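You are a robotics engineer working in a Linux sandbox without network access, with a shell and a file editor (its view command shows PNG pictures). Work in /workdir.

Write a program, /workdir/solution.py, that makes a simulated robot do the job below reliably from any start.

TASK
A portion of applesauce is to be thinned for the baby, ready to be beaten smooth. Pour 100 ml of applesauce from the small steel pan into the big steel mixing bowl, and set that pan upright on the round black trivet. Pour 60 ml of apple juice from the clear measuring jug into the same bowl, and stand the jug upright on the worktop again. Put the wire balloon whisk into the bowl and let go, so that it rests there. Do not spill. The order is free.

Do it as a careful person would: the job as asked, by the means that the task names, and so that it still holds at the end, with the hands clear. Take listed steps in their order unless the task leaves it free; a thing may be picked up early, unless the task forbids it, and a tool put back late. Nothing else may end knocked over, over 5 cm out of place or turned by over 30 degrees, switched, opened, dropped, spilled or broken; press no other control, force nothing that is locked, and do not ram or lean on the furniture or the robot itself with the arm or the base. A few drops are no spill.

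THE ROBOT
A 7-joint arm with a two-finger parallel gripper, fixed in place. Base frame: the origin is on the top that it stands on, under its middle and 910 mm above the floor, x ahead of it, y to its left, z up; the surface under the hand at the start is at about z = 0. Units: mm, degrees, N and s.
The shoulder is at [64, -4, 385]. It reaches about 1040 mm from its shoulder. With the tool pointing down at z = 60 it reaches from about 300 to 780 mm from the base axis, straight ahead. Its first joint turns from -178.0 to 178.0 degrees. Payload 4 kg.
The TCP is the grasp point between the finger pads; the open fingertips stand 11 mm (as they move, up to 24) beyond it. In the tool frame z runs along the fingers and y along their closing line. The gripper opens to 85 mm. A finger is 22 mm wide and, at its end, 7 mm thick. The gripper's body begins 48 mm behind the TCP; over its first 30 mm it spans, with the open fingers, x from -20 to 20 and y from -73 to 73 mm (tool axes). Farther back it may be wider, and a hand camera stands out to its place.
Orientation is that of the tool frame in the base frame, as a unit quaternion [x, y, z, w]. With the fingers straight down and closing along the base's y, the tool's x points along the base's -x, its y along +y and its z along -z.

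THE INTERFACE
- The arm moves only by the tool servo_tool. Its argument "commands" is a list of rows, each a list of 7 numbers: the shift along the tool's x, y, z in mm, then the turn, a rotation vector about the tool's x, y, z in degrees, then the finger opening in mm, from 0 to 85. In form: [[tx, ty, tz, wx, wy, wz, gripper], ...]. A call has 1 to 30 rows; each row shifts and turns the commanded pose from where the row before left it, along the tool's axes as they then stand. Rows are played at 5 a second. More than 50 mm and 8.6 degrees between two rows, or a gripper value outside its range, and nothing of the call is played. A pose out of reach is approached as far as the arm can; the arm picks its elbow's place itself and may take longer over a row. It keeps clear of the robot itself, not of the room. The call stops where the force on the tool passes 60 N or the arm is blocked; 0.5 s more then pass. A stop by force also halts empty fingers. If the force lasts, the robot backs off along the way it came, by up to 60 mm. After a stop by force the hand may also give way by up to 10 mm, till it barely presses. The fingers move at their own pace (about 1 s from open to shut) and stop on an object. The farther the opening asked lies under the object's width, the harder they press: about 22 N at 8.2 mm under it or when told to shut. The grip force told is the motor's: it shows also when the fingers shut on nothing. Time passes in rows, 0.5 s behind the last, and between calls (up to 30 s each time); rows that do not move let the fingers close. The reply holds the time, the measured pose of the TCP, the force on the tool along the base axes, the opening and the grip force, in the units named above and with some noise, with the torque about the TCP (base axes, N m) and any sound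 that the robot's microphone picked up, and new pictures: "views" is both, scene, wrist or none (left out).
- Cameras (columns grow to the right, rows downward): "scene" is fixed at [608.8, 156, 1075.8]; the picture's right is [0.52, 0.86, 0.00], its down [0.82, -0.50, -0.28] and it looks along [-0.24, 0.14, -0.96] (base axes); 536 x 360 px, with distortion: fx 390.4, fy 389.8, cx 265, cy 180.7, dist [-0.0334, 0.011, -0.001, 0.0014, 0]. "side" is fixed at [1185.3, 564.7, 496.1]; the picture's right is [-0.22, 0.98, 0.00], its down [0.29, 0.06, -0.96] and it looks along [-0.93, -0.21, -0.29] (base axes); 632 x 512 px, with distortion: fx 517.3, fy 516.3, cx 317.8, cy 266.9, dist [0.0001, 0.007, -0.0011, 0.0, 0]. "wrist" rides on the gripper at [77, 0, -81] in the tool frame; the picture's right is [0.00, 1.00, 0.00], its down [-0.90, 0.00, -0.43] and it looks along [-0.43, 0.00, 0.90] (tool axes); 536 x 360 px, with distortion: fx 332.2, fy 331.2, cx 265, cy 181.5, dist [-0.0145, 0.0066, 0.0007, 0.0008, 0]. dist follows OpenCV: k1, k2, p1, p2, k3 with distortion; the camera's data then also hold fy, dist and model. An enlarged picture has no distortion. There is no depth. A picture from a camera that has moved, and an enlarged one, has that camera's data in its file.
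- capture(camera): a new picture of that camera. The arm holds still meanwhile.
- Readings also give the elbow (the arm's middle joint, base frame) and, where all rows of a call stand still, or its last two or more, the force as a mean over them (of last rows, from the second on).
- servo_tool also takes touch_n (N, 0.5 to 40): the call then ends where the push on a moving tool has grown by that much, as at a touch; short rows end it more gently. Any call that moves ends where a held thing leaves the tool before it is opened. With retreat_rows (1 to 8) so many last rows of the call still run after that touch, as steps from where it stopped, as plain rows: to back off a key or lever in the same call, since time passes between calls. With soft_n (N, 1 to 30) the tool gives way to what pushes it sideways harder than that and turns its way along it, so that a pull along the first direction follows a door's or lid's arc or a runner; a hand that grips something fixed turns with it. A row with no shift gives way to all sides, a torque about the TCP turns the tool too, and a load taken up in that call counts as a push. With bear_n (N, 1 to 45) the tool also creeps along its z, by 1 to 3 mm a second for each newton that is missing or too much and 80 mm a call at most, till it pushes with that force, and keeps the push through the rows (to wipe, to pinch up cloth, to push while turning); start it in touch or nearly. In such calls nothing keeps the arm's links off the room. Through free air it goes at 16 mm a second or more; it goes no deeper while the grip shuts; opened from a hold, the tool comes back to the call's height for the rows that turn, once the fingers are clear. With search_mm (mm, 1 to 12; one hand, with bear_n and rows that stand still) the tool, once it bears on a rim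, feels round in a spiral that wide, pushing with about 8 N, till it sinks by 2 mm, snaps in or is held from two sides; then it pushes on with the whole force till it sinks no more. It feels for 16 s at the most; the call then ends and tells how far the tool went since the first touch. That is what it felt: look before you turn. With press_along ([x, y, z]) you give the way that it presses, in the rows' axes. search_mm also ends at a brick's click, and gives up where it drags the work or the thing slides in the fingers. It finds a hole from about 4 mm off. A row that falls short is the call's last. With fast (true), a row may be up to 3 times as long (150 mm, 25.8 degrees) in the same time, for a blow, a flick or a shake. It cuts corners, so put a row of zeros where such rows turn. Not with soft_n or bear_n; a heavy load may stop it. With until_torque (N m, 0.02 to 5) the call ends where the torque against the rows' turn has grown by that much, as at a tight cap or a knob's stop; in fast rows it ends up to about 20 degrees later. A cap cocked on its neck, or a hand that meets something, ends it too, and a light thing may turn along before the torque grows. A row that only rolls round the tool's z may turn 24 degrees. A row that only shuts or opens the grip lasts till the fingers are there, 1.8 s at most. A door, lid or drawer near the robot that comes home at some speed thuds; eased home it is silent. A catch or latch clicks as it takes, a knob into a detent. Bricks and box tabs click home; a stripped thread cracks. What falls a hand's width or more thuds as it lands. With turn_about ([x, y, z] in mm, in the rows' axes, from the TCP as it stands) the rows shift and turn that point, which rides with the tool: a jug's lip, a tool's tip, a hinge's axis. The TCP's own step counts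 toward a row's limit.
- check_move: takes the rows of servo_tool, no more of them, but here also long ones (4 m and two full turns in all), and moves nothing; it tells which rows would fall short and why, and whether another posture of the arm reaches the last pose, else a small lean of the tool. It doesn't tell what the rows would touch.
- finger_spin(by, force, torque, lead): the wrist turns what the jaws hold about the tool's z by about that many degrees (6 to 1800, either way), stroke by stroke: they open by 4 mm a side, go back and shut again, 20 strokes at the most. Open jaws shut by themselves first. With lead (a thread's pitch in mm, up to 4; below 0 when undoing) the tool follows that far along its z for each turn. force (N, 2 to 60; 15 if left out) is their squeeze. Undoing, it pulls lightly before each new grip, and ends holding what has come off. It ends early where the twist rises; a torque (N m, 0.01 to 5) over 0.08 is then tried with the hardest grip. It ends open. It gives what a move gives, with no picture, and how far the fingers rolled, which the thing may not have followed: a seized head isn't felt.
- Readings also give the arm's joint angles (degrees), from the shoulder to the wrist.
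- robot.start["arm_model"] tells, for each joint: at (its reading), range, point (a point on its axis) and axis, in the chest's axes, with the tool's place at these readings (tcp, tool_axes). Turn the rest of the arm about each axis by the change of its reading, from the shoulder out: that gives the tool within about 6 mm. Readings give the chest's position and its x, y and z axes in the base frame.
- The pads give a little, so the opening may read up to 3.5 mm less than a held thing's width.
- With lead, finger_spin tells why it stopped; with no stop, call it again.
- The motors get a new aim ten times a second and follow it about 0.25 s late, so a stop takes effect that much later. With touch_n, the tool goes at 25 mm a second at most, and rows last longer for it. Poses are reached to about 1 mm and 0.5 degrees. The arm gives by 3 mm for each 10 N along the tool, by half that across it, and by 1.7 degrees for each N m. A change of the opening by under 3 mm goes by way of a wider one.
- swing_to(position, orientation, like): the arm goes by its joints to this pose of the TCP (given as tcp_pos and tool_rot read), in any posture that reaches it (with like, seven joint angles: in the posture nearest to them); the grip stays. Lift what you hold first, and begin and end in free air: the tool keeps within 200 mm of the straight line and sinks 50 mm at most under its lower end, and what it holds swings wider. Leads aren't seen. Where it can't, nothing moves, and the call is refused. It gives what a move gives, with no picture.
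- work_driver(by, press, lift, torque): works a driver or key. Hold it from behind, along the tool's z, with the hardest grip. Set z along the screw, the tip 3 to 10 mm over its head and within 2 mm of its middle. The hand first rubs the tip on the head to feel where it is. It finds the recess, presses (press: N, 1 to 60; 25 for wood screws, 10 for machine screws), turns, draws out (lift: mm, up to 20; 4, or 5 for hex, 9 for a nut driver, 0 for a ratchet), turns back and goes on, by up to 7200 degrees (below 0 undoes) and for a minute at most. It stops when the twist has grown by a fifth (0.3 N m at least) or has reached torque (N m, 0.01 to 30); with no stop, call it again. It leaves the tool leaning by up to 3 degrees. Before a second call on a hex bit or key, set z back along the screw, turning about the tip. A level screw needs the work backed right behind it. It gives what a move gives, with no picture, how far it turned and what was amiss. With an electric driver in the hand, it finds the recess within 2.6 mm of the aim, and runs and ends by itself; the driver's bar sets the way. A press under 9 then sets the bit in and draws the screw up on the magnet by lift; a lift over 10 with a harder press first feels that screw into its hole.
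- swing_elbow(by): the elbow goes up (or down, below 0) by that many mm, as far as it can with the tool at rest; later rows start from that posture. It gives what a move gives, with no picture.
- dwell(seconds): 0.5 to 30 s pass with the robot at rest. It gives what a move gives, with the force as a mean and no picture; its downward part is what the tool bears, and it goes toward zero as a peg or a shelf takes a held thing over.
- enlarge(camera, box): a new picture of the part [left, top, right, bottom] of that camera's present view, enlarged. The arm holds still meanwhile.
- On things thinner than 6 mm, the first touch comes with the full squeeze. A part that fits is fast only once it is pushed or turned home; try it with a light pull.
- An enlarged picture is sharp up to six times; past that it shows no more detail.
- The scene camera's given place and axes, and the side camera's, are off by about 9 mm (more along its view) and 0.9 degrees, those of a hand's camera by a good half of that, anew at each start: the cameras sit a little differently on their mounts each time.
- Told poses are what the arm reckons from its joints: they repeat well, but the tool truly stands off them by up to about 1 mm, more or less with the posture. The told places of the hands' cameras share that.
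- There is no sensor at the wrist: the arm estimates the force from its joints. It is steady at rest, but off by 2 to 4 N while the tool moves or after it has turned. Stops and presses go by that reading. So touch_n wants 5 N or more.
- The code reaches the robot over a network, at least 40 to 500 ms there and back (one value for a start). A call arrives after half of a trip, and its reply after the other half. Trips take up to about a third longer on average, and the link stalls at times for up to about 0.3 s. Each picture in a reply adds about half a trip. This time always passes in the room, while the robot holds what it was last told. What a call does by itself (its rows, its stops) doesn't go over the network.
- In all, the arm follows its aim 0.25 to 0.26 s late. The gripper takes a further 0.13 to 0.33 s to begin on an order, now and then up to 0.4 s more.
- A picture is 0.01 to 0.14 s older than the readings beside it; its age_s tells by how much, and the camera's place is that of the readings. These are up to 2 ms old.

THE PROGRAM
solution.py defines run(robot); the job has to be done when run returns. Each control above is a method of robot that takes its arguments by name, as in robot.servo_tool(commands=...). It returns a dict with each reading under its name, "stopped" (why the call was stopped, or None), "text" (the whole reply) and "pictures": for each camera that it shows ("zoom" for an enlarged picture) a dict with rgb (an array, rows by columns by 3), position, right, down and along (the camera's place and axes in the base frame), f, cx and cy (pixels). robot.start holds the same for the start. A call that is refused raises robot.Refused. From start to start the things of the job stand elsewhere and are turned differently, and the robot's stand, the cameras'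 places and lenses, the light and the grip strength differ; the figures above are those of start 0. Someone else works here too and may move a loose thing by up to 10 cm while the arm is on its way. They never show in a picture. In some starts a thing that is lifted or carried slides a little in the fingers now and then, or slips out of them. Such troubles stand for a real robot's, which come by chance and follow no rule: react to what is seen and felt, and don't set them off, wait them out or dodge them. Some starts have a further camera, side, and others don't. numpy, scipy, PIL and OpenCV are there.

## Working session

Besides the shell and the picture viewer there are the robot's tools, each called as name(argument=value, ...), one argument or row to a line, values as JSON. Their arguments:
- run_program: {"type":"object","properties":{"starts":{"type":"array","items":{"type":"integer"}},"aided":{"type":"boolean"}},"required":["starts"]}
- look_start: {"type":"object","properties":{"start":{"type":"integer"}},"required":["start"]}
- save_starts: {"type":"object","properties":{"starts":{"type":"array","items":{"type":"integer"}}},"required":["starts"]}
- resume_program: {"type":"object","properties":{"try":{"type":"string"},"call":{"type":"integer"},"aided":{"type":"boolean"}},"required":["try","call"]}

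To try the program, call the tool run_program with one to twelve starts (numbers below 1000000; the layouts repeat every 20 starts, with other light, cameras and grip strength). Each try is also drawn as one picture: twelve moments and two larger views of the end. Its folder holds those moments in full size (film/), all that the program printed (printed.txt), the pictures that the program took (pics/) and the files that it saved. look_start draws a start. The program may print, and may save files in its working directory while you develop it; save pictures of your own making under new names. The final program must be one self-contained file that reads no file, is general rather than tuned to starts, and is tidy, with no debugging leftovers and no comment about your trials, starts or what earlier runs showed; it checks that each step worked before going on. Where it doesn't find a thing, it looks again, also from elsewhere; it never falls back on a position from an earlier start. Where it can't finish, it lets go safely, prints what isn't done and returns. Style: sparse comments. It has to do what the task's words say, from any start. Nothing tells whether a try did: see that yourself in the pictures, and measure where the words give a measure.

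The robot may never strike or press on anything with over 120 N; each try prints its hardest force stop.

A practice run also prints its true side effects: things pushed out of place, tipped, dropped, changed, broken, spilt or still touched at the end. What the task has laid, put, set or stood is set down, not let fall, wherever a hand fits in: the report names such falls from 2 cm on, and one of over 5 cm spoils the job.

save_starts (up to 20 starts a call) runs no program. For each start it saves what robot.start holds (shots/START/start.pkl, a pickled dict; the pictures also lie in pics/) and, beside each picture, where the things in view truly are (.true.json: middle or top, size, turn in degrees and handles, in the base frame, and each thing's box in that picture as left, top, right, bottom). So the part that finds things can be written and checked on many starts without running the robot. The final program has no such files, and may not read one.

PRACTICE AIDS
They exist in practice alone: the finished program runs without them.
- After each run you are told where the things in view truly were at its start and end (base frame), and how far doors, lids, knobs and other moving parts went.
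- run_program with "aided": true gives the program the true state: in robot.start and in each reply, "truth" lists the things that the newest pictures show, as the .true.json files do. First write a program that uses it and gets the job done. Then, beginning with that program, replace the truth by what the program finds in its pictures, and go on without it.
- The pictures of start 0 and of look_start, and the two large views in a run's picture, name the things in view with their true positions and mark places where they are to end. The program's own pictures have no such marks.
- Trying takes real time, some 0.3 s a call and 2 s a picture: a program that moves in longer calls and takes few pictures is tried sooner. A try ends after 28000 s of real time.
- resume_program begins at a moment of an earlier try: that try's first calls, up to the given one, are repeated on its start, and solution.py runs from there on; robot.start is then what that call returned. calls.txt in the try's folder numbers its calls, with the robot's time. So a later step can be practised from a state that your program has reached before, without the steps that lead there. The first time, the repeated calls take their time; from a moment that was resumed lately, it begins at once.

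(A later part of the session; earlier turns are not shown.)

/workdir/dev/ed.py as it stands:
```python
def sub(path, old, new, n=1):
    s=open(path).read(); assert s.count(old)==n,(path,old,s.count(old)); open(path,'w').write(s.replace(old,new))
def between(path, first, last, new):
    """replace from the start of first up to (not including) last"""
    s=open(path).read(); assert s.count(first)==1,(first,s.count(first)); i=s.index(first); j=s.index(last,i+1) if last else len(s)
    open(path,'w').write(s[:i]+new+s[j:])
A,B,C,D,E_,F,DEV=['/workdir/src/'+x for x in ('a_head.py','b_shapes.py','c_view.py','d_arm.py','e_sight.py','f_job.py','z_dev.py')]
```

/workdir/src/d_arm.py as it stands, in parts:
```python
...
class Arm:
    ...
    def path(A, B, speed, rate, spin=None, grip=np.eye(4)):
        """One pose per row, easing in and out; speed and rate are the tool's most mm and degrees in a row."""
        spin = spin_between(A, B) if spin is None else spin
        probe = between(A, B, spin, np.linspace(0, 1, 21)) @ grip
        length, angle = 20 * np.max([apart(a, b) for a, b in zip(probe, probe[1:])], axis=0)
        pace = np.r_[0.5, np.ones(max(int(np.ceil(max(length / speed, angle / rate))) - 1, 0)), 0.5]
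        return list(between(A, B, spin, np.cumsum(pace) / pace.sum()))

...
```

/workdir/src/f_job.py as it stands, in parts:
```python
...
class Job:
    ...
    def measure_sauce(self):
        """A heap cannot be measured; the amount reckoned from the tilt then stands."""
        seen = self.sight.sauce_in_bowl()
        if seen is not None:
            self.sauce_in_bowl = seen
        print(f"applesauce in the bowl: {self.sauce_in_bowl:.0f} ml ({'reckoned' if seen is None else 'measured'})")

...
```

View /tmp/m6.png

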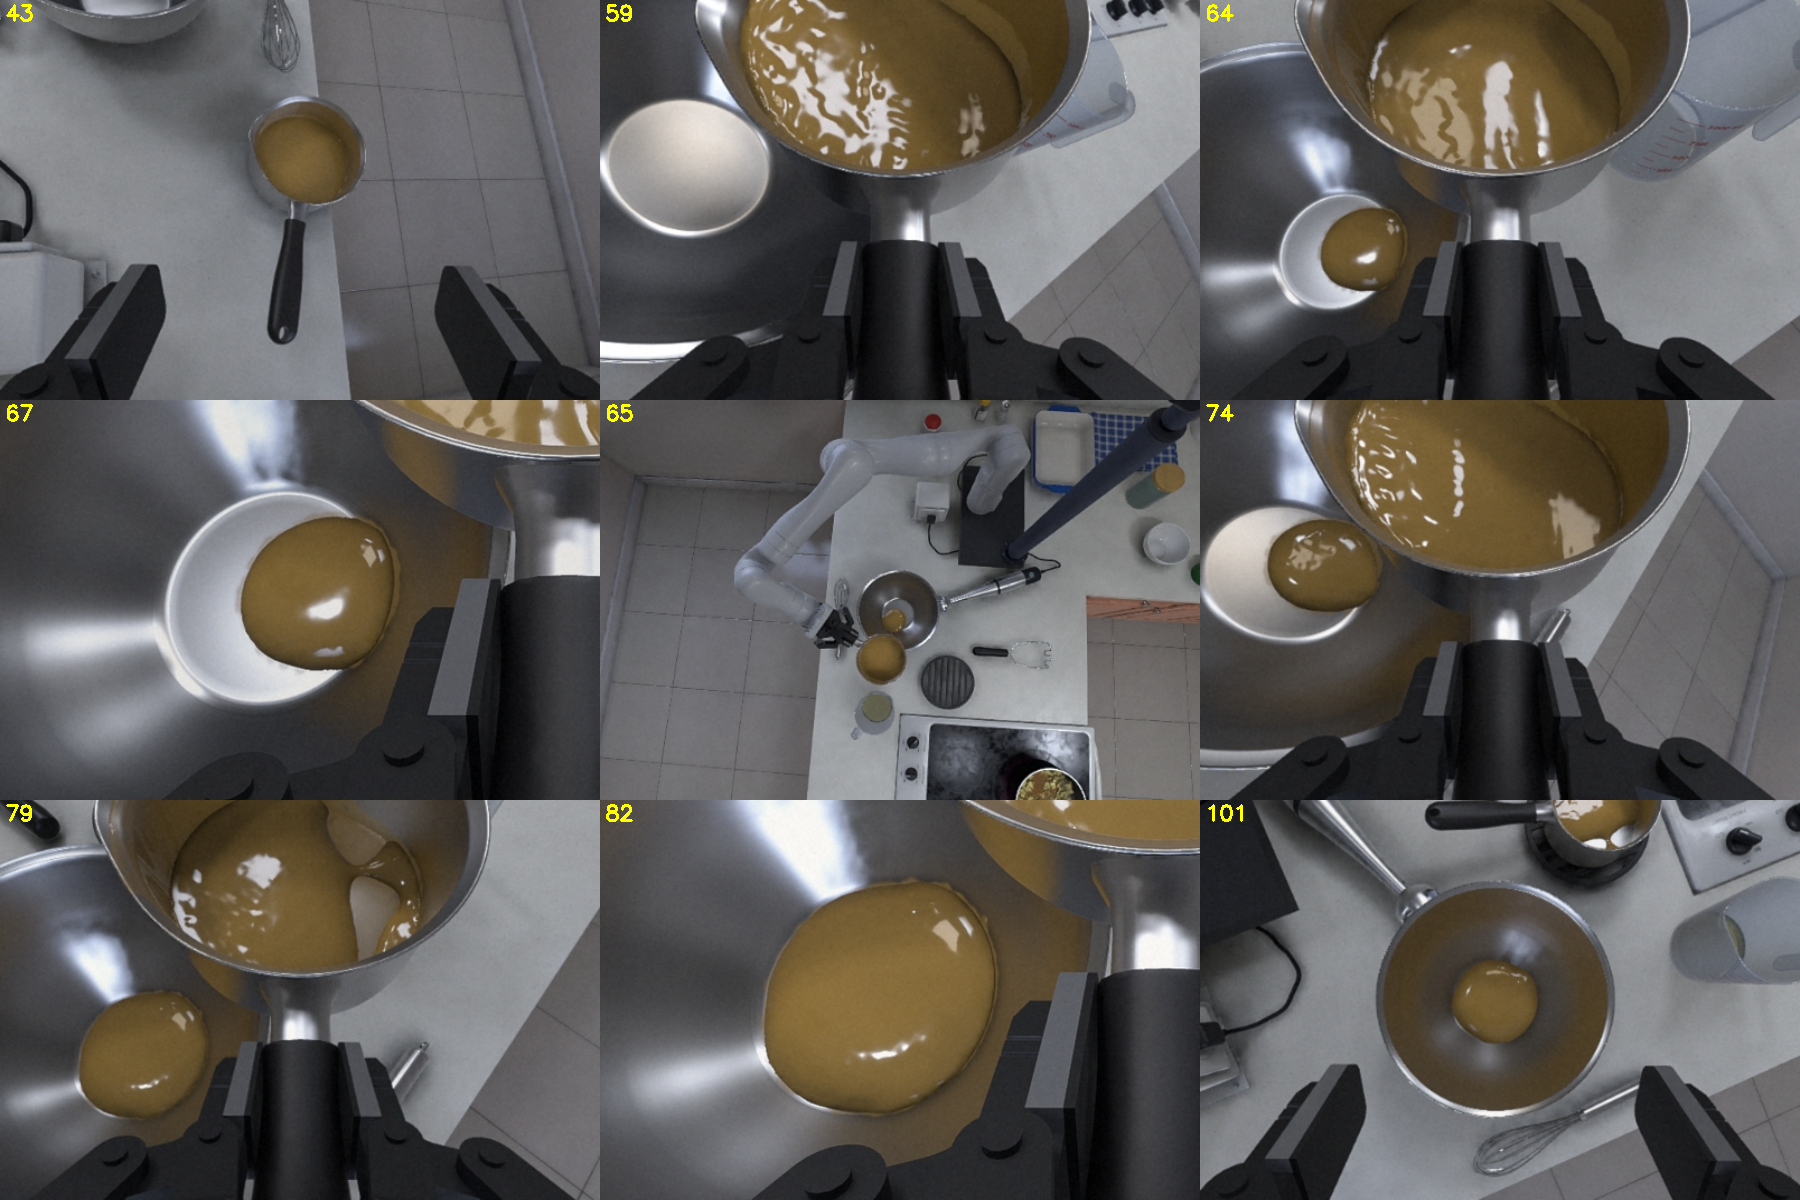

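```bash
cd /workdir; for d in runs/0*; do f=$d/out.txt; [ -f $f ] || f=$d/printed.txt; echo "$(basename $d) $(grep -hE 'applesauce in the bowl' $f | sed 's/applesauce in the bowl: //' | head -4| tr '\n' ';')"; done | awk 'NF>1' | column -c 200; cat dev/t40.py; ls dev
```

```text
from lib import *
import os
def pool(view,bowl):
        radii = np.arange(40, 85, 0.1)
        colours = sample(view.linear**(1/2.2), view.project(apply(bowl, [Bowl.shore(radius) for radius in radii])))
        orange = np.maximum.accumulate(colours[::-1] @ (1, 0, -1))[::-1]
        d=ndimage.gaussian_filter1d(orange, 8, axis=0, order=1)
        edge = radii[d.argmin(0)]
        circle = least_squares(lambda x: ring(1, 1) @ x - edge, np.median(edge) * Z, loss="cauchy", f_scale=0.5)
        return Bowl.volume(circle.x[2]),np.median(np.abs(circle.fun))
if __name__=='__main__':
  for d in sorted(glob.glob('/workdir/runs/'+sys.argv[1])):
    run=os.path.basename(d); V=[]
    for who,k in (('apple_juice>find',0),('whisk_rests>find',0)):
        r=pics(run,who=who)[k][1]; S=sight_at(r); V.append(pool(S.look(),S.places[Bowl]))
    o=open(d+'/out.txt').read().split('\n')
    print(run,np.round(V,2).ravel(),'pool diff %.1f'%(V[1][0]-V[0][0]),[l.split(': ')[1] for l in o if l.startswith('applesauce in')][-1],[' '.join(l.split()[4:8]) for l in o if 'measure_juice' in l][-1],[l.split(': ')[1] for l in o if l.startswith('apple juice in')][-1])
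all.sh
base.py
e1.py
e2.py
e40.py
e41.py
e42.py
ed.py
g1.py
g2.py
g3.py
kin.py
lib.py
lib0.py
look.py
mont.py
mount4.npy
mounts.pkl
o.sh
off.py
p1.py
show.py
sim.py
slides.py
t1.py
t10.py
t11.py
t12.py
t13.py
t14.py
t15.py
t16.py
t17.py
t18.py
t19.py
t2.py
t20.py
t21.py
t22.py
t23.py
t24.py
t25.py
t26.py
t27.py
t28.py
t29.py
t3.py
t30.py
t31.py
t32.py
t33.py
t34.py
t35.py
t36.py
t37.py
t38.py
t39.py
t4.py
t40.py
t41.py
t42.py
t43.py
t44.py
t45.py
t46.py
t47.py
t48.py
t49.py
t5.py
t50.py
t6.py
t7.py
t8.py
t9.py
tr.py
view.py
x_cal.py
x_cal2.py
x_cal3.py
x_under.pybash: column: command not found
grep: runs/002_start7/printed.txt: No such file or directory
```

```bash
cd /workdir; for d in runs/0*; do f=$d/out.txt; [ -f $f ] || f=$d/printed.txt; echo "$(basename $d | sed s/start//) $(grep -shE 'applesauce in the bowl' $f | sed 's/applesauce in the bowl: //; s/ ml//; s/ (measured)//' | head -4| tr '\n' ';')"; done | awk 'NF>1' | paste - - - - ; cat dev/e40.py dev/e41.py dev/e42.py; ls -d runs/01[789]* runs/020*
```

```text
011_0 173;	011_4 166;	011_5 176;	011_7 172;
017_102 83;72;123;	017_103 88;	017_105 96;	017_108 94;98;
017_109 85;73;122;	017_110 85;74;66;	017_112 94;104;	017_114 84;74;61;151;
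017_115 93;	017_117 95;100;	017_118 92;82;50;142;	017_119 83;112;
018_110 86;	018_117 88;	018_118 91;	019_114 83;
019_118 97;103;	020_110 75;	020_117 94;	020_118 106;
021_120 104;	021_121 102;	021_124 100;	021_126 99;
021_127 99;	021_131 104;	021_133 101;	021_136 100;
022_1000 100;	022_1001 103;	022_1002 100;	022_1003 101;
022_1004 104;	022_1005 98;	022_1006 104;	022_1007 105;
022_1008 106;	022_1009 105;	022_1010 105;	022_1011 101;
023_1002 102;	023_1003 101;	023_1004 104;	023_1005 98;
023_1010 98;	023_1011 106;	025_200 0;100 (reckoned);	025_205 105;
025_207 103;	025_208 102;	025_212 101;	025_213 103;103;103;103;
025_214 101;	025_219 99;		
from ed import *
between(B,'''    @classmethod
    def recheck(cls, view, T):
        _, body''','''    @staticmethod
    def looks_right(view, T):
        through''','''    @classmethod
    def contrast(cls, view, T):
        return np.nan_to_num(np.subtract(*cls.detail_in(view, T, *cls.patches(2)[1:])))

    @classmethod
    def recheck(cls, view, T):
        shifts = np.array(list(product(range(-40, 41, 8), range(-14, 15, 2))))
        contrast = np.array([cls.contrast(view, T @ shift(*xy)) for xy in shifts])
        near = contrast * (np.abs(shifts) <= (8, 6)).all(1)
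        return T @ shift(0, shifts[near.argmax(), 1] / 2) if near.max() > max(0.23, 0.85 * contrast.max()) else None

''')
between(D,'''    def swing(self, q):''','''    def fingers''','''    def swing(self, q):
        """Go by the joints; a refused swing is split up, and its last short piece is a straight move."""
        (place,), (axes,), _, _ = self.chain.forward(q[None])
        try:
            reply = self.robot.swing_to(position=place.tolist(), orientation=Rot.from_matrix(axes).as_quat().tolist(), like=q.tolist())
        except self.robot.Refused:
            if np.abs(q - self.q).max() < 25:
                return self.move(shift(*place) @ turn(Rot.from_matrix(axes).as_rotvec(degrees=True)))
            self.swing((q + self.q) / 2)
            return self.swing(q)
        if self.read(reply)["stopped"]:
            raise Trouble(f"a move was stopped: {reply['stopped']}")

''')
sub(F,'''    SAUCE_ONSET, SAUCE_PER_DEGREE = 44, 6.5
    JUICE_REST, JUICE_LEAD = 56, -2.5''','''    SAUCE_ONSET, SAUCE_PER_DEGREE, SAUCE_PER_BOUT = 38.1, 7.2, 4
    JUICE_REST, JUICE_LEAD = 52, -2.5''')
sub(F,'''self.sauce_tilt, self.sauce_in_bowl = tilt, None''','''self.sauce_tilt, self.sauce_in_bowl = tilt, SAUCE_ML''')
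between(F,'''    def measure_sauce(self):''','''    def bring_to_trivet''','''    def measure_sauce(self):
        """A heap cannot be measured; the amount reckoned from the tilt then stands."""
        seen = self.sight.sauce_in_bowl()
        if seen is not None:
            self.sauce_in_bowl = seen
        print(f"applesauce in the bowl: {self.sauce_in_bowl:.0f} ml ({'reckoned' if seen is None else 'measured'})")

    def pour_sauce(self):
        """Pour in bouts, each as much steeper than the last as the missing amount needs."""
        while self.sauce_in_bowl < SAUCE_ML - 6:
            yaw = self.arrive(Bowl, lambda: self.bring_to_bowl(Pan, 68))
            self.demand_good_grip()
            tilt = self.sauce_tilt + (SAUCE_ML - self.sauce_in_bowl - self.SAUCE_PER_BOUT) / self.SAUCE_PER_DEGREE
            if tilt > 68:
                raise Trouble("too little applesauce comes out")
            self.sauce_bout(yaw, tilt)
            self.arm.move(self.over_bowl(Pan, yaw, 0) @ shift(-45, 80, 10), speed=20, rate=3)
            self.sight.watch(Bowl)
            self.measure_sauce()
            self.check_hold()

''')
sub(F,'''        self.check_hold()
        if not self.held_well():
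            raise Trouble(f"the {self.arm.held.name} slid in the fingers")
''','''        self.check_hold()
        self.demand_good_grip()
''')
sub(F,'''        return slide < self.taken_by.leeway and sag < 15
''','''        return slide < self.taken_by.leeway and sag < 15

    def demand_good_grip(self):
        if not self.held_well():
            raise Trouble(f"the {self.arm.held.name} slid in the fingers")
''')
sub(F,'''        if self.sauce_in_bowl is None:
''','''        if self.sauce_in_bowl:
''')
sub(F,'''[:2, 3]) > 20:
            raise Trouble("the pan does not stand in the middle of the trivet")
        if not self.enough_sauce():
            raise Trouble("the pan needs a fresh grip")
''','''[:2, 3]) > 30:
            raise Trouble("the pan does not stand in the middle of the trivet")
''')
sub(F,"if missing > 25 else missing\n","if missing > 25 else missing - 1\n")
sub(F,"self.juice_missing() > 3 and","self.juice_missing() > 4 and")
sub(F,'''    def whisk(self):
        self.sight.find(Bowl)
''','''    def whisk_rests(self):
        view = self.sight.find(Bowl)
        return any(Whisk.contrast(view, self.in_bowl(yaw) @ shift(y=aside)) > 0.12
                   for aside in (0, -12, 12, -24, 24) for yaw in range(0, 360, 3))

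    def whisk(self):
        if self.whisk_rests():
            return
''')
sub(F,'''        self.sight.aim(apply(T, (-60, 0, 20)), 86, 350)
        self.sight.look()
''','''        if not self.whisk_rests():
            raise Trouble("the whisk is not seen in the bowl")
''')
sub(F,'''    def put_back(self):''','''    def put_back(self, anywhere):''')
sub(F,'''        if apart(arm.pose, here)[0] < 45:''','''        if anywhere or apart(arm.pose, here)[0] < 45:''')
between(F,'''    def recover(self):''','''    def attempt''','''    def recover(self):
        """Put back whatever is held, or failing that lower it where it is, and clear the hand."""
        for failures in range(5):
            with suppress(Trouble, self.robot.Refused):
                return self.put_back(anywhere=failures > 2) if self.arm.held else self.withdraw()

''')
between(F,'''    def run(self):''','''def juice_standing''','''    def run(self):
        self.sight.survey()
        ready = self.attempt(self.sight.calibrate_wrist)
        for step, words in ((self.applesauce, "pouring the applesauce and setting its pan on the trivet"),
                            (self.apple_juice, "pouring the apple juice and standing the jug on the worktop"),
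                            (self.whisk, "resting the whisk in the bowl")):
            if not (ready and self.attempt(step)):
                print(f"Not done: {words}")


''')
sub(DEV,'''f"{o} {spy.error(A.held''','''f"{o[1]} {spy.error(A.held''')
sub(DEV,'''        job.run()
''','''        trace(spy, job, 'whisk_rests', lambda o: f"{o}")
        trace(spy, job, 'measure_juice', lambda o, y: f"before {job.juice_before:.1f} left {job.juice_left:.1f} lead {job.lead:.2f}")
        job.run()
''')
sub('/workdir/dev/sim.py',"    take=j.take\n","    j.whisk_rests=lambda:(find(Bowl),S.places[Whisk][2,3]>50)[1]\n    take=j.take\n")
from ed import *
sub(B,"fit > 0.8 * cls.sure and","fit > cls.sure - 0.18 and")
sub(F,"self.juice_left -= 0.72 * missing if missing > 25 else missing - 1\n","self.juice_left -= missing * np.interp(missing, *self.JUICE_SHARES)\n")
sub(F,"    JUICE_REST, JUICE_LEAD = 52, -2.5\n","    JUICE_REST, JUICE_LEAD = 52, -2.5\n    JUICE_SHARES = (5, 12, 22, 35), (0.75, 1.12, 1.08, 0.72)  # by the ml missing: the share of it that a bout aims at\n")
from ed import *
t='''def tilt_of(T):
    return np.degrees(np.arccos(np.clip(T[2, 2], -1, 1)))


'''
sub(A,t,''); sub(DEV,'class Spy:',t+'class Spy:')
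sub('/workdir/dev/lib.py','def true_pose',t+'def true_pose')
runs/017_start102
runs/017_start103
runs/017_start105
runs/017_start108
runs/017_start109
runs/017_start110
runs/017_start112
runs/017_start114
runs/017_start115
runs/017_start117
runs/017_start118
runs/017_start119
runs/018_start102
runs/018_start103
runs/018_start105
runs/018_start108
runs/018_start109
runs/018_start110
runs/018_start112
runs/018_start114
runs/018_start117
runs/018_start118
runs/019_start102
runs/019_start110
runs/019_start112
runs/019_start114
runs/019_start117
runs/019_start118
runs/020_start102
runs/020_start105
runs/020_start110
runs/020_start112
runs/020_start114
runs/020_start117
runs/020_start118
```

```bash
cd /workdir/dev; python3 - <<'EOF'
import glob,cv2,numpy as np,os
ims=[]
for d in sorted(glob.glob('../runs/0*')):
    z=sorted(glob.glob(d+'/pics/*zoom*.png'))
    if not z or int(os.path.basename(d)[:3])<8: continue
    im=cv2.resize(cv2.imread(z[0]),(170,125)); cv2.putText(im,os.path.basename(d).replace('start',''),(2,12),0,.45,(0,255,255),1); ims.append(im)
while len(ims)%12: ims.append(0*ims[0])
cv2.imwrite('/tmp/m6.png',np.vstack([np.hstack(ims[k:k+12]) for k in range(0,len(ims),12)]))
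EOF
```

```text
(no output)
```

View /tmp/m6.png

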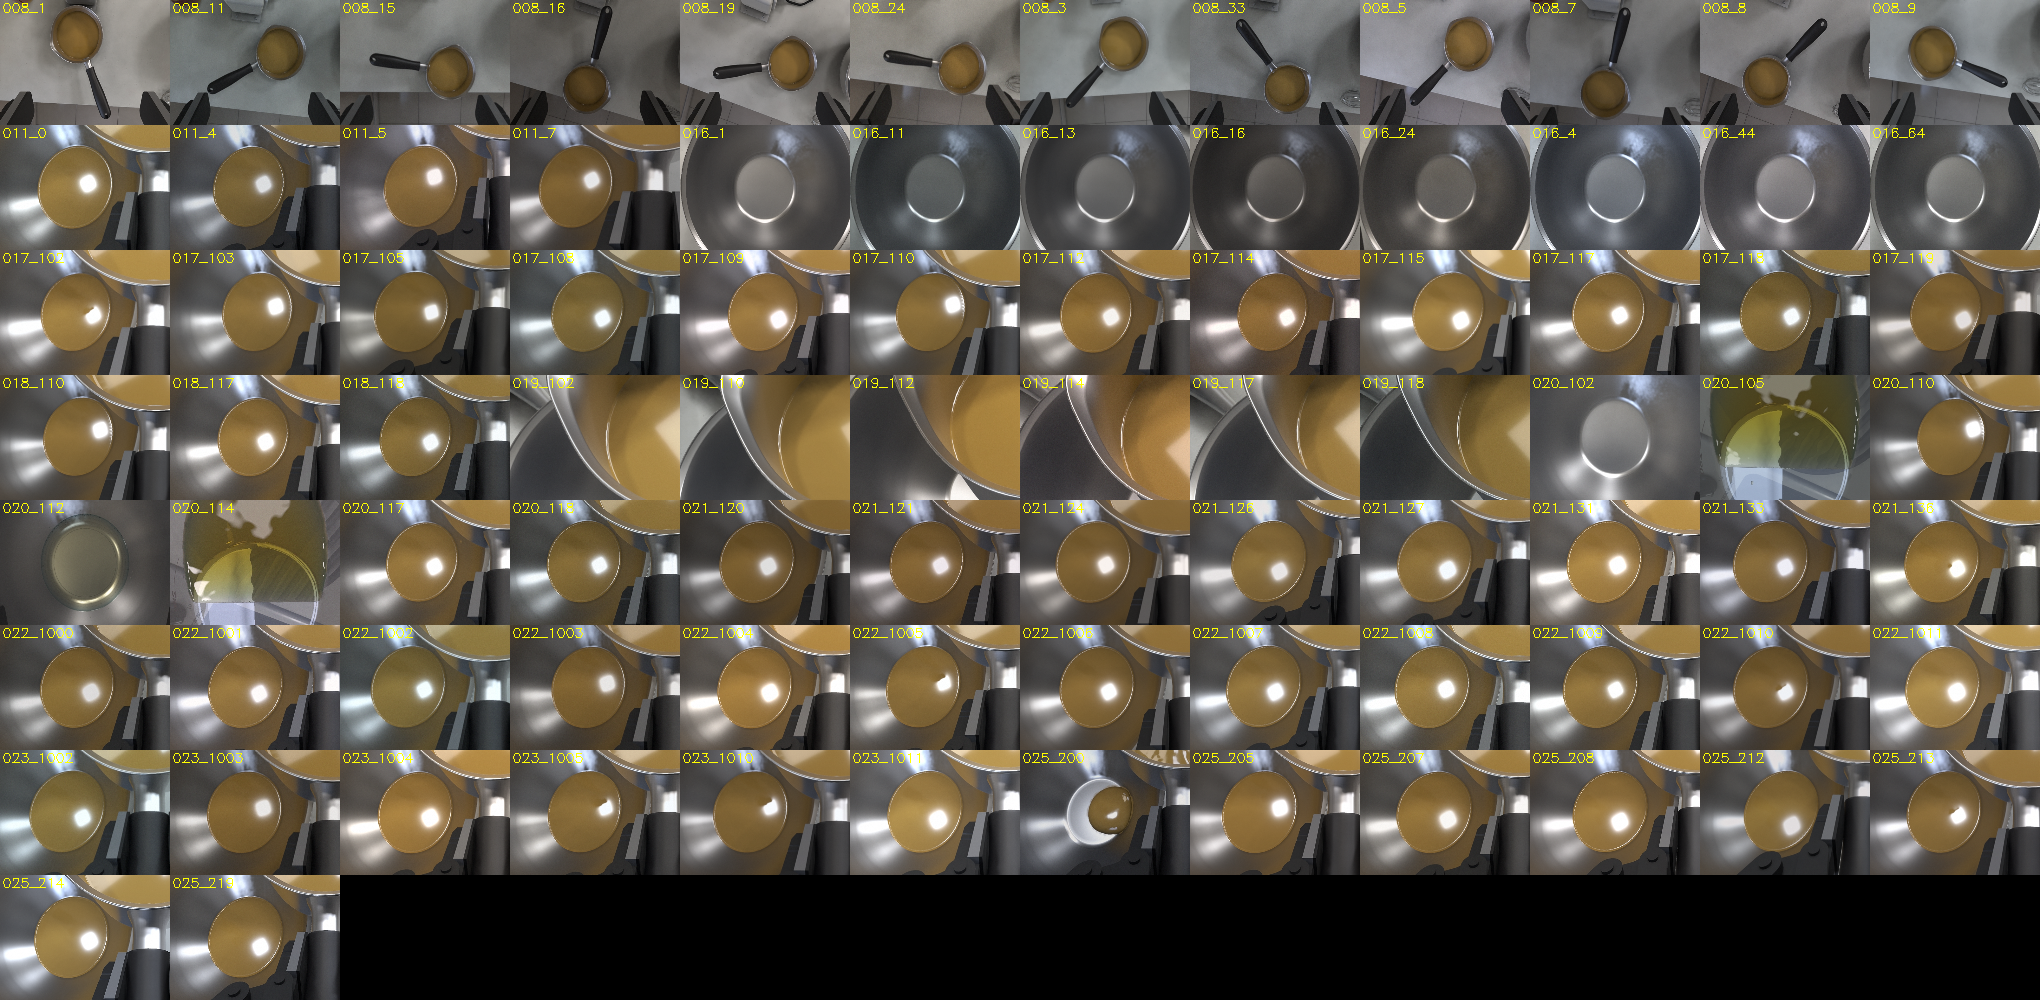

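```bash
cd /workdir; ls; wc -l src/*; cat build.sh; cat src/a_head.py src/b_shapes.py
```

```text
build.sh
dev
pics
runs
shots
solution.py
src
start0
tmp
   95 src/a_head.py
  268 src/b_shapes.py
  168 src/c_view.py
  239 src/d_arm.py
  260 src/e_sight.py
  476 src/f_job.py
   97 src/z_dev.py
 1603 total
#!/bin/sh
cd /workdir; cat src/[a-y]_*.py > solution.py
[ "$1" = final ] || cat src/z_dev.py "$@" >> solution.py
python3 -c "import ast;ast.parse(open('/workdir/solution.py').read())" && wc -l solution.py
"""Pour applesauce and apple juice into the mixing bowl and rest the whisk in it (mm, degrees, ml)."""
from collections import namedtuple
from contextlib import suppress
from functools import cache
from itertools import product

import cv2
import numpy as np
from scipy import ndimage
from scipy.optimize import brentq, least_squares
from scipy.spatial.transform import Rotation as Rot

SAUCE_ML = 100
JUICE_ML = 60

X, Y, Z = np.eye(3)


class Trouble(Exception):
    """A step did not work."""


class Lost(Trouble):
    """A thing was not found anywhere."""


class Short(Trouble):
    """A move ended short of its goal."""


# ---------------------------------------------------------------- geometry

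def unit(v):
    v = np.asarray(v, float)
    return v / (np.linalg.norm(v, axis=-1, keepdims=True) + 1e-12)


def shift(x=0.0, y=0.0, z=0.0):
    T = np.eye(4)
    T[:3, 3] = x, y, z
    return T


def turn(axis, degrees=1.0, about=(0, 0, 0)):
    T = np.eye(4)
    T[:3, :3] = cv2.Rodrigues(np.radians(np.asarray(axis, float) * degrees))[0]
    T[:3, 3] = about - T[:3, :3] @ about
    return T


def nudge(x):
    return shift(*x[:3]) @ turn(x[3:6])


def inv(T):
    return np.linalg.inv(T)


def apply(T, points):
    return np.asarray(points, float) @ np.swapaxes(T[..., :3, :3], -1, -2) + (T[:3, 3] if T.ndim == 2 else T[:, None, :3, 3])


def standing(x, y, yaw=0.0, z=0.0):
    return shift(x, y, z) @ turn(Z, yaw)


def raised(T, height):
    return shift(z=max(0, height - T[2, 3])) @ T


def heading(v):
    return np.degrees(np.arctan2(v[1], v[0]))


def toward(degrees):
    t = np.radians(degrees)
    return np.stack([np.cos(t), np.sin(t), 0 * t], -1)


def wrap(degrees):
    return (degrees + 180) % 360 - 180


def apart(A, B):
    """Distance and angle between two poses."""
    return np.linalg.norm(A[:3, 3] - B[:3, 3]), np.degrees(Rot.from_matrix(A[:3, :3].T @ B[:3, :3]).magnitude())


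def resample(rows, spacing):
    rows = np.asarray(rows, float)
    s = np.r_[0, np.cumsum(np.linalg.norm(np.diff(rows, axis=0), axis=1))]
    at = np.linspace(0, s[-1], int(s[-1] / spacing) + 2)
    return np.stack([np.interp(at, s, column) for column in rows.T], 1)


# ---------------------------------------------------------------- shapes
# Each thing's frame lies under its axis, with x along the handle (for the whisk: toward the balloon).

def ring(radius, z, spout=None, count=96):
    t = np.linspace(-180, 180, count, endpoint=False)
    if spout:
        at, out, width = spout
        radius = radius + out * np.exp(-(wrap(t - at) / width) ** 2)[:, None]
    return radius * toward(t) + z * Z


def bar_sides(eye, spine):
    """Silhouettes of a bar with an oval section, given by rows of x, z, half width and half thickness."""
    middle = np.c_[spine[:, 0], np.zeros(len(spine)), spine[:, 1]]
    along = unit(np.gradient(middle, axis=0))
    out = unit(np.cross(along, middle - eye))
    wide, thick = spine[:, 2:3] * Y, spine[:, 3:4] * np.cross(along, Y)
    share = unit(np.c_[(out * wide).sum(1), (out * thick).sum(1)])
    half = share[:, :1] * wide + share[:, 1:] * thick
    return [middle + half, middle - half]


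def cone_sides(eye, foot, slope, low, high):
    cosine = (foot + slope * eye[2]) / (np.hypot(*eye[:2]) + 1e-9)
    if cosine > 0.8:
        return []
    z = np.linspace(low, high, 24)[:, None]
    return [(foot + slope * z) * toward(heading(eye) + s * np.degrees(np.arccos(cosine))) + z * Z for s in (1, -1)]


class Hollow(namedtuple("Hollow", "floor radius slope top")):
    """The conical inside of a vessel. A liquid's surface is where up . point = level, in the vessel's frame."""

    def volume(self, up, level):
        z = np.linspace(self.floor, self.top, 1500)
        r = self.radius + self.slope * z
        d = np.clip((level - up[2] * z) / (r * max(np.hypot(*up[:2]), 1e-3)), -1, 1)
        return np.mean(r * r * (np.arccos(-d) + d * np.sqrt(1 - d * d))) * (self.top - self.floor) / 1000

    def level(self, up, volume):
        return brentq(lambda level: self.volume(up, level) - volume, -100, 200)

    def shore(self, up, level):
        """The liquid's edge along the wall and, where the floor lies bare, across it."""
        lean, r = max(np.hypot(*up[:2]), 1e-3), self.radius + self.slope * self.floor
        wet = np.degrees(np.arccos(np.clip((up[2] * self.floor - level) / (r * lean), -0.9999, 0.9999)))
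        out = toward(heading(-up) + np.linspace(-wet, wet, 120))
        z = ((level - self.radius * out @ up) / (up[2] + self.slope * out @ up))[:, None]
        wall = (self.radius + self.slope * z) * out + z * Z
        return wall, np.linspace(wall[0], wall[-1], 40)[3:-3]


class Thing:
    """A kind of thing, known by its outline.

    levels: heights at which the outline is sought; sure: the least fit that counts as found;
    posts: its bulk as upright cylinders (x, radius, bottom, top), rounded off below.
    """
    round, sure, elevation = False, 0.5, 86

    @staticmethod
    def field(image):
        """Edge directions as doubled-angle vectors, of length near 1 for any clear edge, however faint."""
        gy, gx = np.gradient(blur(image, 0.7))
        xx, yy, xy = (blur(g, 0.8) for g in (gx * gx, gy * gy, gx * gy))
        return np.dstack([xx - yy, 2 * xy]) / (xx + yy + 0.5 * blur(xx + yy, 3) + 2)[..., None]

    @classmethod
    def pattern(cls, view, T):
        """The outline as it falls on the nearest of the levels, with the field's value wanted at each point."""
        points, tangents = [], []
        for curve in cls.curves(view, T):
            level = min(cls.levels, key=lambda z: abs(z - curve[:, 2].mean()))
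            points.append(view.eye + (curve - view.eye) * (view.eye[2] - level) / (view.eye[2] - curve[:, 2:]))
            tangents.append(np.gradient(points[-1], axis=0))
        tangents = np.concatenate(tangents)
        return np.concatenate(points), -toward(2 * heading(tangents.T))[:, :2] / len(tangents)

    @classmethod
    def confirm(cls, view, T, score):
        return settle(cls, [view], T)

    @classmethod
    def recheck(cls, view, T):
        """The pose from a close view that may show only a part of the thing; None if it is not there."""
        fitted, fit = refine(cls, [view], T)
        rival, rival_fit = settle(cls, [view], fitted)
        beaten = rival_fit > fit + 0.03 and max(apart(rival, T)) > 10
        return fitted if fit > cls.sure - 0.18 and max(apart(fitted, T)) < 10 and not beaten else None

    @classmethod
    def curves(cls, view, T):
        return [apply(T, c) for c in cls.outline(apply(inv(T), view.eye))]

    @staticmethod
    def looks_right(view, T):
        return True


class Bowl(Thing):
    name, radius, height, middle = "mixing bowl", 129.6, 124.7, (0, 0, 110)
    round, levels = True, (5, 125)
    posts = [(0, 130, 118, 125)]
    foot, floor, rise = 54.7, 5.2, 0.91

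    @staticmethod
    def shore(radius):
        return ring(radius, Bowl.floor + Bowl.rise * max(0, radius - Bowl.foot))

    @staticmethod
    def volume(radius):
        return np.pi * Bowl.rise * (radius ** 3 - Bowl.foot ** 3) / 3000

    @staticmethod
    def outline(eye):
        return [ring(Bowl.radius, Bowl.height, count=150), ring(123.1, 121.7, count=100), ring(50, 4, count=40)]


class Trivet(Thing):
    name, radius, height, middle = "trivet", 90.5, 18, (0, 0, 15)
    round, levels, sure = True, (15,), 0.6
    posts = [(0, 91, 0, 18)]

    @staticmethod
    def outline(eye):
        return [ring(Trivet.radius, 14.5)]

    @staticmethod
    def looks_right(view, T):
        inside, outside = (view.colour(apply(T, ring(r, 15))).sum() for r in (84, 115))
        return inside < 0.65 * outside


class Pan(Thing):
    name, radius, height, middle = "pan", 68.25, 71.9, (70, 0, 70)
    levels, sure, elevation, yaw_step = (73,), 0.7, 70, 2
    posts = [(0, 72, 0, 72), (115, 22, 48, 80), (160, 24, 60, 90), (202, 20, 72, 98)]
    lip = np.array([0, -75.6, 71.9])
    lip_ahead, lip_heights = 8, ((0, 15, 36), (225, 215, 158))
    handle = resample([(92, 58, 12, 9), (110, 63, 11.3, 9), (130, 68, 13, 9), (160, 76, 15, 9),
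                       (190, 84, 15.3, 9), (208, 89, 14.5, 8)], 4)

    @staticmethod
    def outline(eye):
        return [ring(Pan.radius, Pan.height, (-90, 7.4, 15.8))] + bar_sides(eye, Pan.handle)

    @staticmethod
    def looks_right(view, T):
        return view.is_orange(apply(T, ring(25, 50)))


class Jug(Thing):
    name, radius, height, middle = "jug", 59.9, 145.3, (10, 0, 85)
    levels, sure, elevation, yaw_step = (8, 142), 0.55, 55, 4
    posts = [(0, 60, 0, 146), (-55, 17, 110, 146), (88, 16, 22, 140)]
    lip = np.array([-70.5, 0, 145.3])
    foot, slope = 50.4, 0.0654
    hollow = Hollow(floor=4.0, radius=47.3, slope=slope, top=145.3)
    lip_ahead, lip_heights = -22, ((0, 38, 52, 62, 74), (298, 245, 205, 180, 162))
    handle = resample([(x, z, 11, 6) for x, z in
                       [(64, 133), (82, 133), (91, 130), (96, 122), (97, 110), (95, 34)]], 4)

    @staticmethod
    def outline(eye):
        rim = np.roll(ring(Jug.radius, Jug.height, (180, 11, 17.6), 288), 30, axis=0)
        return ([rim[:60], rim[60::3], ring(Jug.foot, 3, count=48)]
                + bar_sides(eye, Jug.handle) + cone_sides(eye, Jug.foot, Jug.slope, 10, 125))

    @staticmethod
    def looks_right(view, T):
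        return not view.is_orange(apply(T, ring(35, 120)), 1.5)


class Whisk(Thing):
    """Wires and glints make no steady outline, so the whisk is known as a patch of fine detail on plain ground."""
    name, middle = "whisk", (0, 0, 20)
    levels, sure, yaw_step = (19,), 0.75, 2
    posts = [(x, 22, 0, 30) for x in (-125, -85, -45, -5)] + [(x, 30, 0, 53) for x in (40, 80, 115)]
    profile = np.array([(-143, 3), (-136, 10), (-26, 10.7), (-18, 5), (0, 7), (20, 11), (40, 16), (60, 21.5),
                        (80, 25.5), (97, 27), (108, 26), (118, 23.7), (130, 17.5), (138, 11), (144, 2)])

    @staticmethod
    def field(image):
        image = np.log(image + 30)
        detail = blur((blur(image, 0.6) - blur(image, 1.2)) ** 2, 0.9)
        return (detail / (detail + 0.3 * blur(detail, 3) + 3 * np.median(detail) + 1e-5))[..., None]

    @classmethod
    @cache
    def patches(cls, step):
        """A grid of points, which of them the whisk covers, and how much detail at the others counts against it."""
        x, y = np.meshgrid(np.arange(-200, 201.0, step), np.arange(-60, 61.0, step))
        body = np.abs(y) < np.interp(x, *cls.profile.T, left=-1, right=-1)
        away = ndimage.distance_transform_edt(~body, sampling=(step, 0.5 * step))
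        return np.stack([x, y, 19 + 0 * x], -1), body, ((away > 4) & (away < 20)) * (1 + 4 * (np.abs(y) < 10))

    @classmethod
    def pattern(cls, view, T):
        points, body, around = cls.patches(1)
        used = body + around > 0
        return apply(T, points[used]), (body / body.sum() - around / around.sum())[used, None]

    @classmethod
    def detail_in(cls, view, T, *parts):
        """The mean detail in each part of the grid; nan where too little of the part is seen."""
        uv = view.project(apply(T, cls.patches(2)[0]))
        detail, seen = cls.field(sample(view.grey, uv))[..., 0], view.shows(uv)
        return [np.average(detail, weights=part * seen) if np.count_nonzero(part * seen) > 40 else np.nan for part in parts]

    @classmethod
    def confirm(cls, view, T, score):
        points, body, around = cls.patches(2)
        x, y, _ = np.moveaxis(points, -1, 0)
        parts = [x < -80, np.abs(x + 50) < 30, np.abs(x - 10) < 30] + [(x > 60) & (np.abs(y - k) < 8) for k in (-17, 0, 17)]
        ends = cls.detail_in(view, T, *[(around > 1) & (k * x > 150) for k in (-1, 1)])
        return T, score + np.nanmin(cls.detail_in(view, T, *(body & parts)) + [0.6]) - np.nan_to_num(ends, nan=0.2).mean()

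    @classmethod
    def contrast(cls, view, T):
        return np.nan_to_num(np.subtract(*cls.detail_in(view, T, *cls.patches(2)[1:])))

    @classmethod
    def recheck(cls, view, T):
        shifts = np.array(list(product(range(-40, 41, 8), range(-14, 15, 2))))
        contrast = np.array([cls.contrast(view, T @ shift(*xy)) for xy in shifts])
        near = contrast * (np.abs(shifts) <= (8, 6)).all(1)
        return T @ shift(0, shifts[near.argmax(), 1] / 2) if near.max() > max(0.23, 0.85 * contrast.max()) else None

    @staticmethod
    def looks_right(view, T):
        through, around = (view.colour(apply(T @ shift(97), ring(r, 25))).sum() for r in (17, 55))
        return 0.6 < through / around < 1.1


def finger_outline(grow=0.0):
    """The silhouette of the open fingers as the hand's camera sees it, in the tool frame."""
    tip, half, inner, outer = 11 + grow, 9.7 + grow, 42.5 - grow, 50.8 + grow
    corners = np.array([(half, outer, tip - 12), (half, outer, tip), (half, inner, tip), (-half, inner, tip), (-half, inner, tip - 28)])
    return [np.linspace(a, b, count + 2)[1:-1] * (1, side, 1)
            for side in (1, -1) for a, b, count in zip(corners, corners[1:], (6, 6, 14, 18))]


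Grip = namedtuple("Grip", "tool opening gaps")


def hand_at(x, z, pitch):
    """The tool at (x, 0, z), closing along y and pointing toward -x, pitch degrees below level."""
    return shift(x, 0, z) @ turn(Y, 270 - pitch)


def whisk_grips(places, pitches):
    """Grips at these places along the whisk, as deep as the fingertips can go without touching the worktop."""
    for x, flip, pitch, lean in product(places, (0, 180), pitches, (0, -10, 10, -20, 20)):
        half = np.interp(x, *Whisk.profile.T)
        on_axis = shift(x, 0, 20 + 0.07 * x) @ turn(X, lean) @ turn(Z, flip) @ hand_at(0, 0, pitch)
        depth = min(14, (on_axis[2, 3] - 2.5 - np.abs(on_axis[2, :2]) @ (11, half + 16.5)) / -on_axis[2, 2])
        if depth + 6 * abs(on_axis[2, 0]) > 4:
            yield Grip(on_axis @ shift(z=depth - 24), 2 * half + 19, (1.5 * half, 2 * half + 5))


PAN_GRIP = Grip(hand_at(106, 62, 48), 60, (17, 30))
PAN_PINCH = [Grip(hand_at(110, 68, 90) @ turn(Z, flip), 55, (17, 30)) for flip in (0, 180)]
JUG_GRIP = Grip(hand_at(75.5, 125, 72), 48, (16, 26))
JUG_PINCH = [Grip(turn(Z, side * at) @ shift(56.5) @ turn(Z, lean) @ hand_at(0, 134, pitch), 36, (1, 14))
             for side in (1, -1) for at in range(35, 146, 15) for lean in (90, -90) for pitch in (42, 55, 70)]
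WHISK_GRIPS = list(whisk_grips((-45, -110), range(66, 115, 12)))
WHISK_PINCH = list(whisk_grips((-45, -85, -120, 97), range(54, 127, 12)))
```

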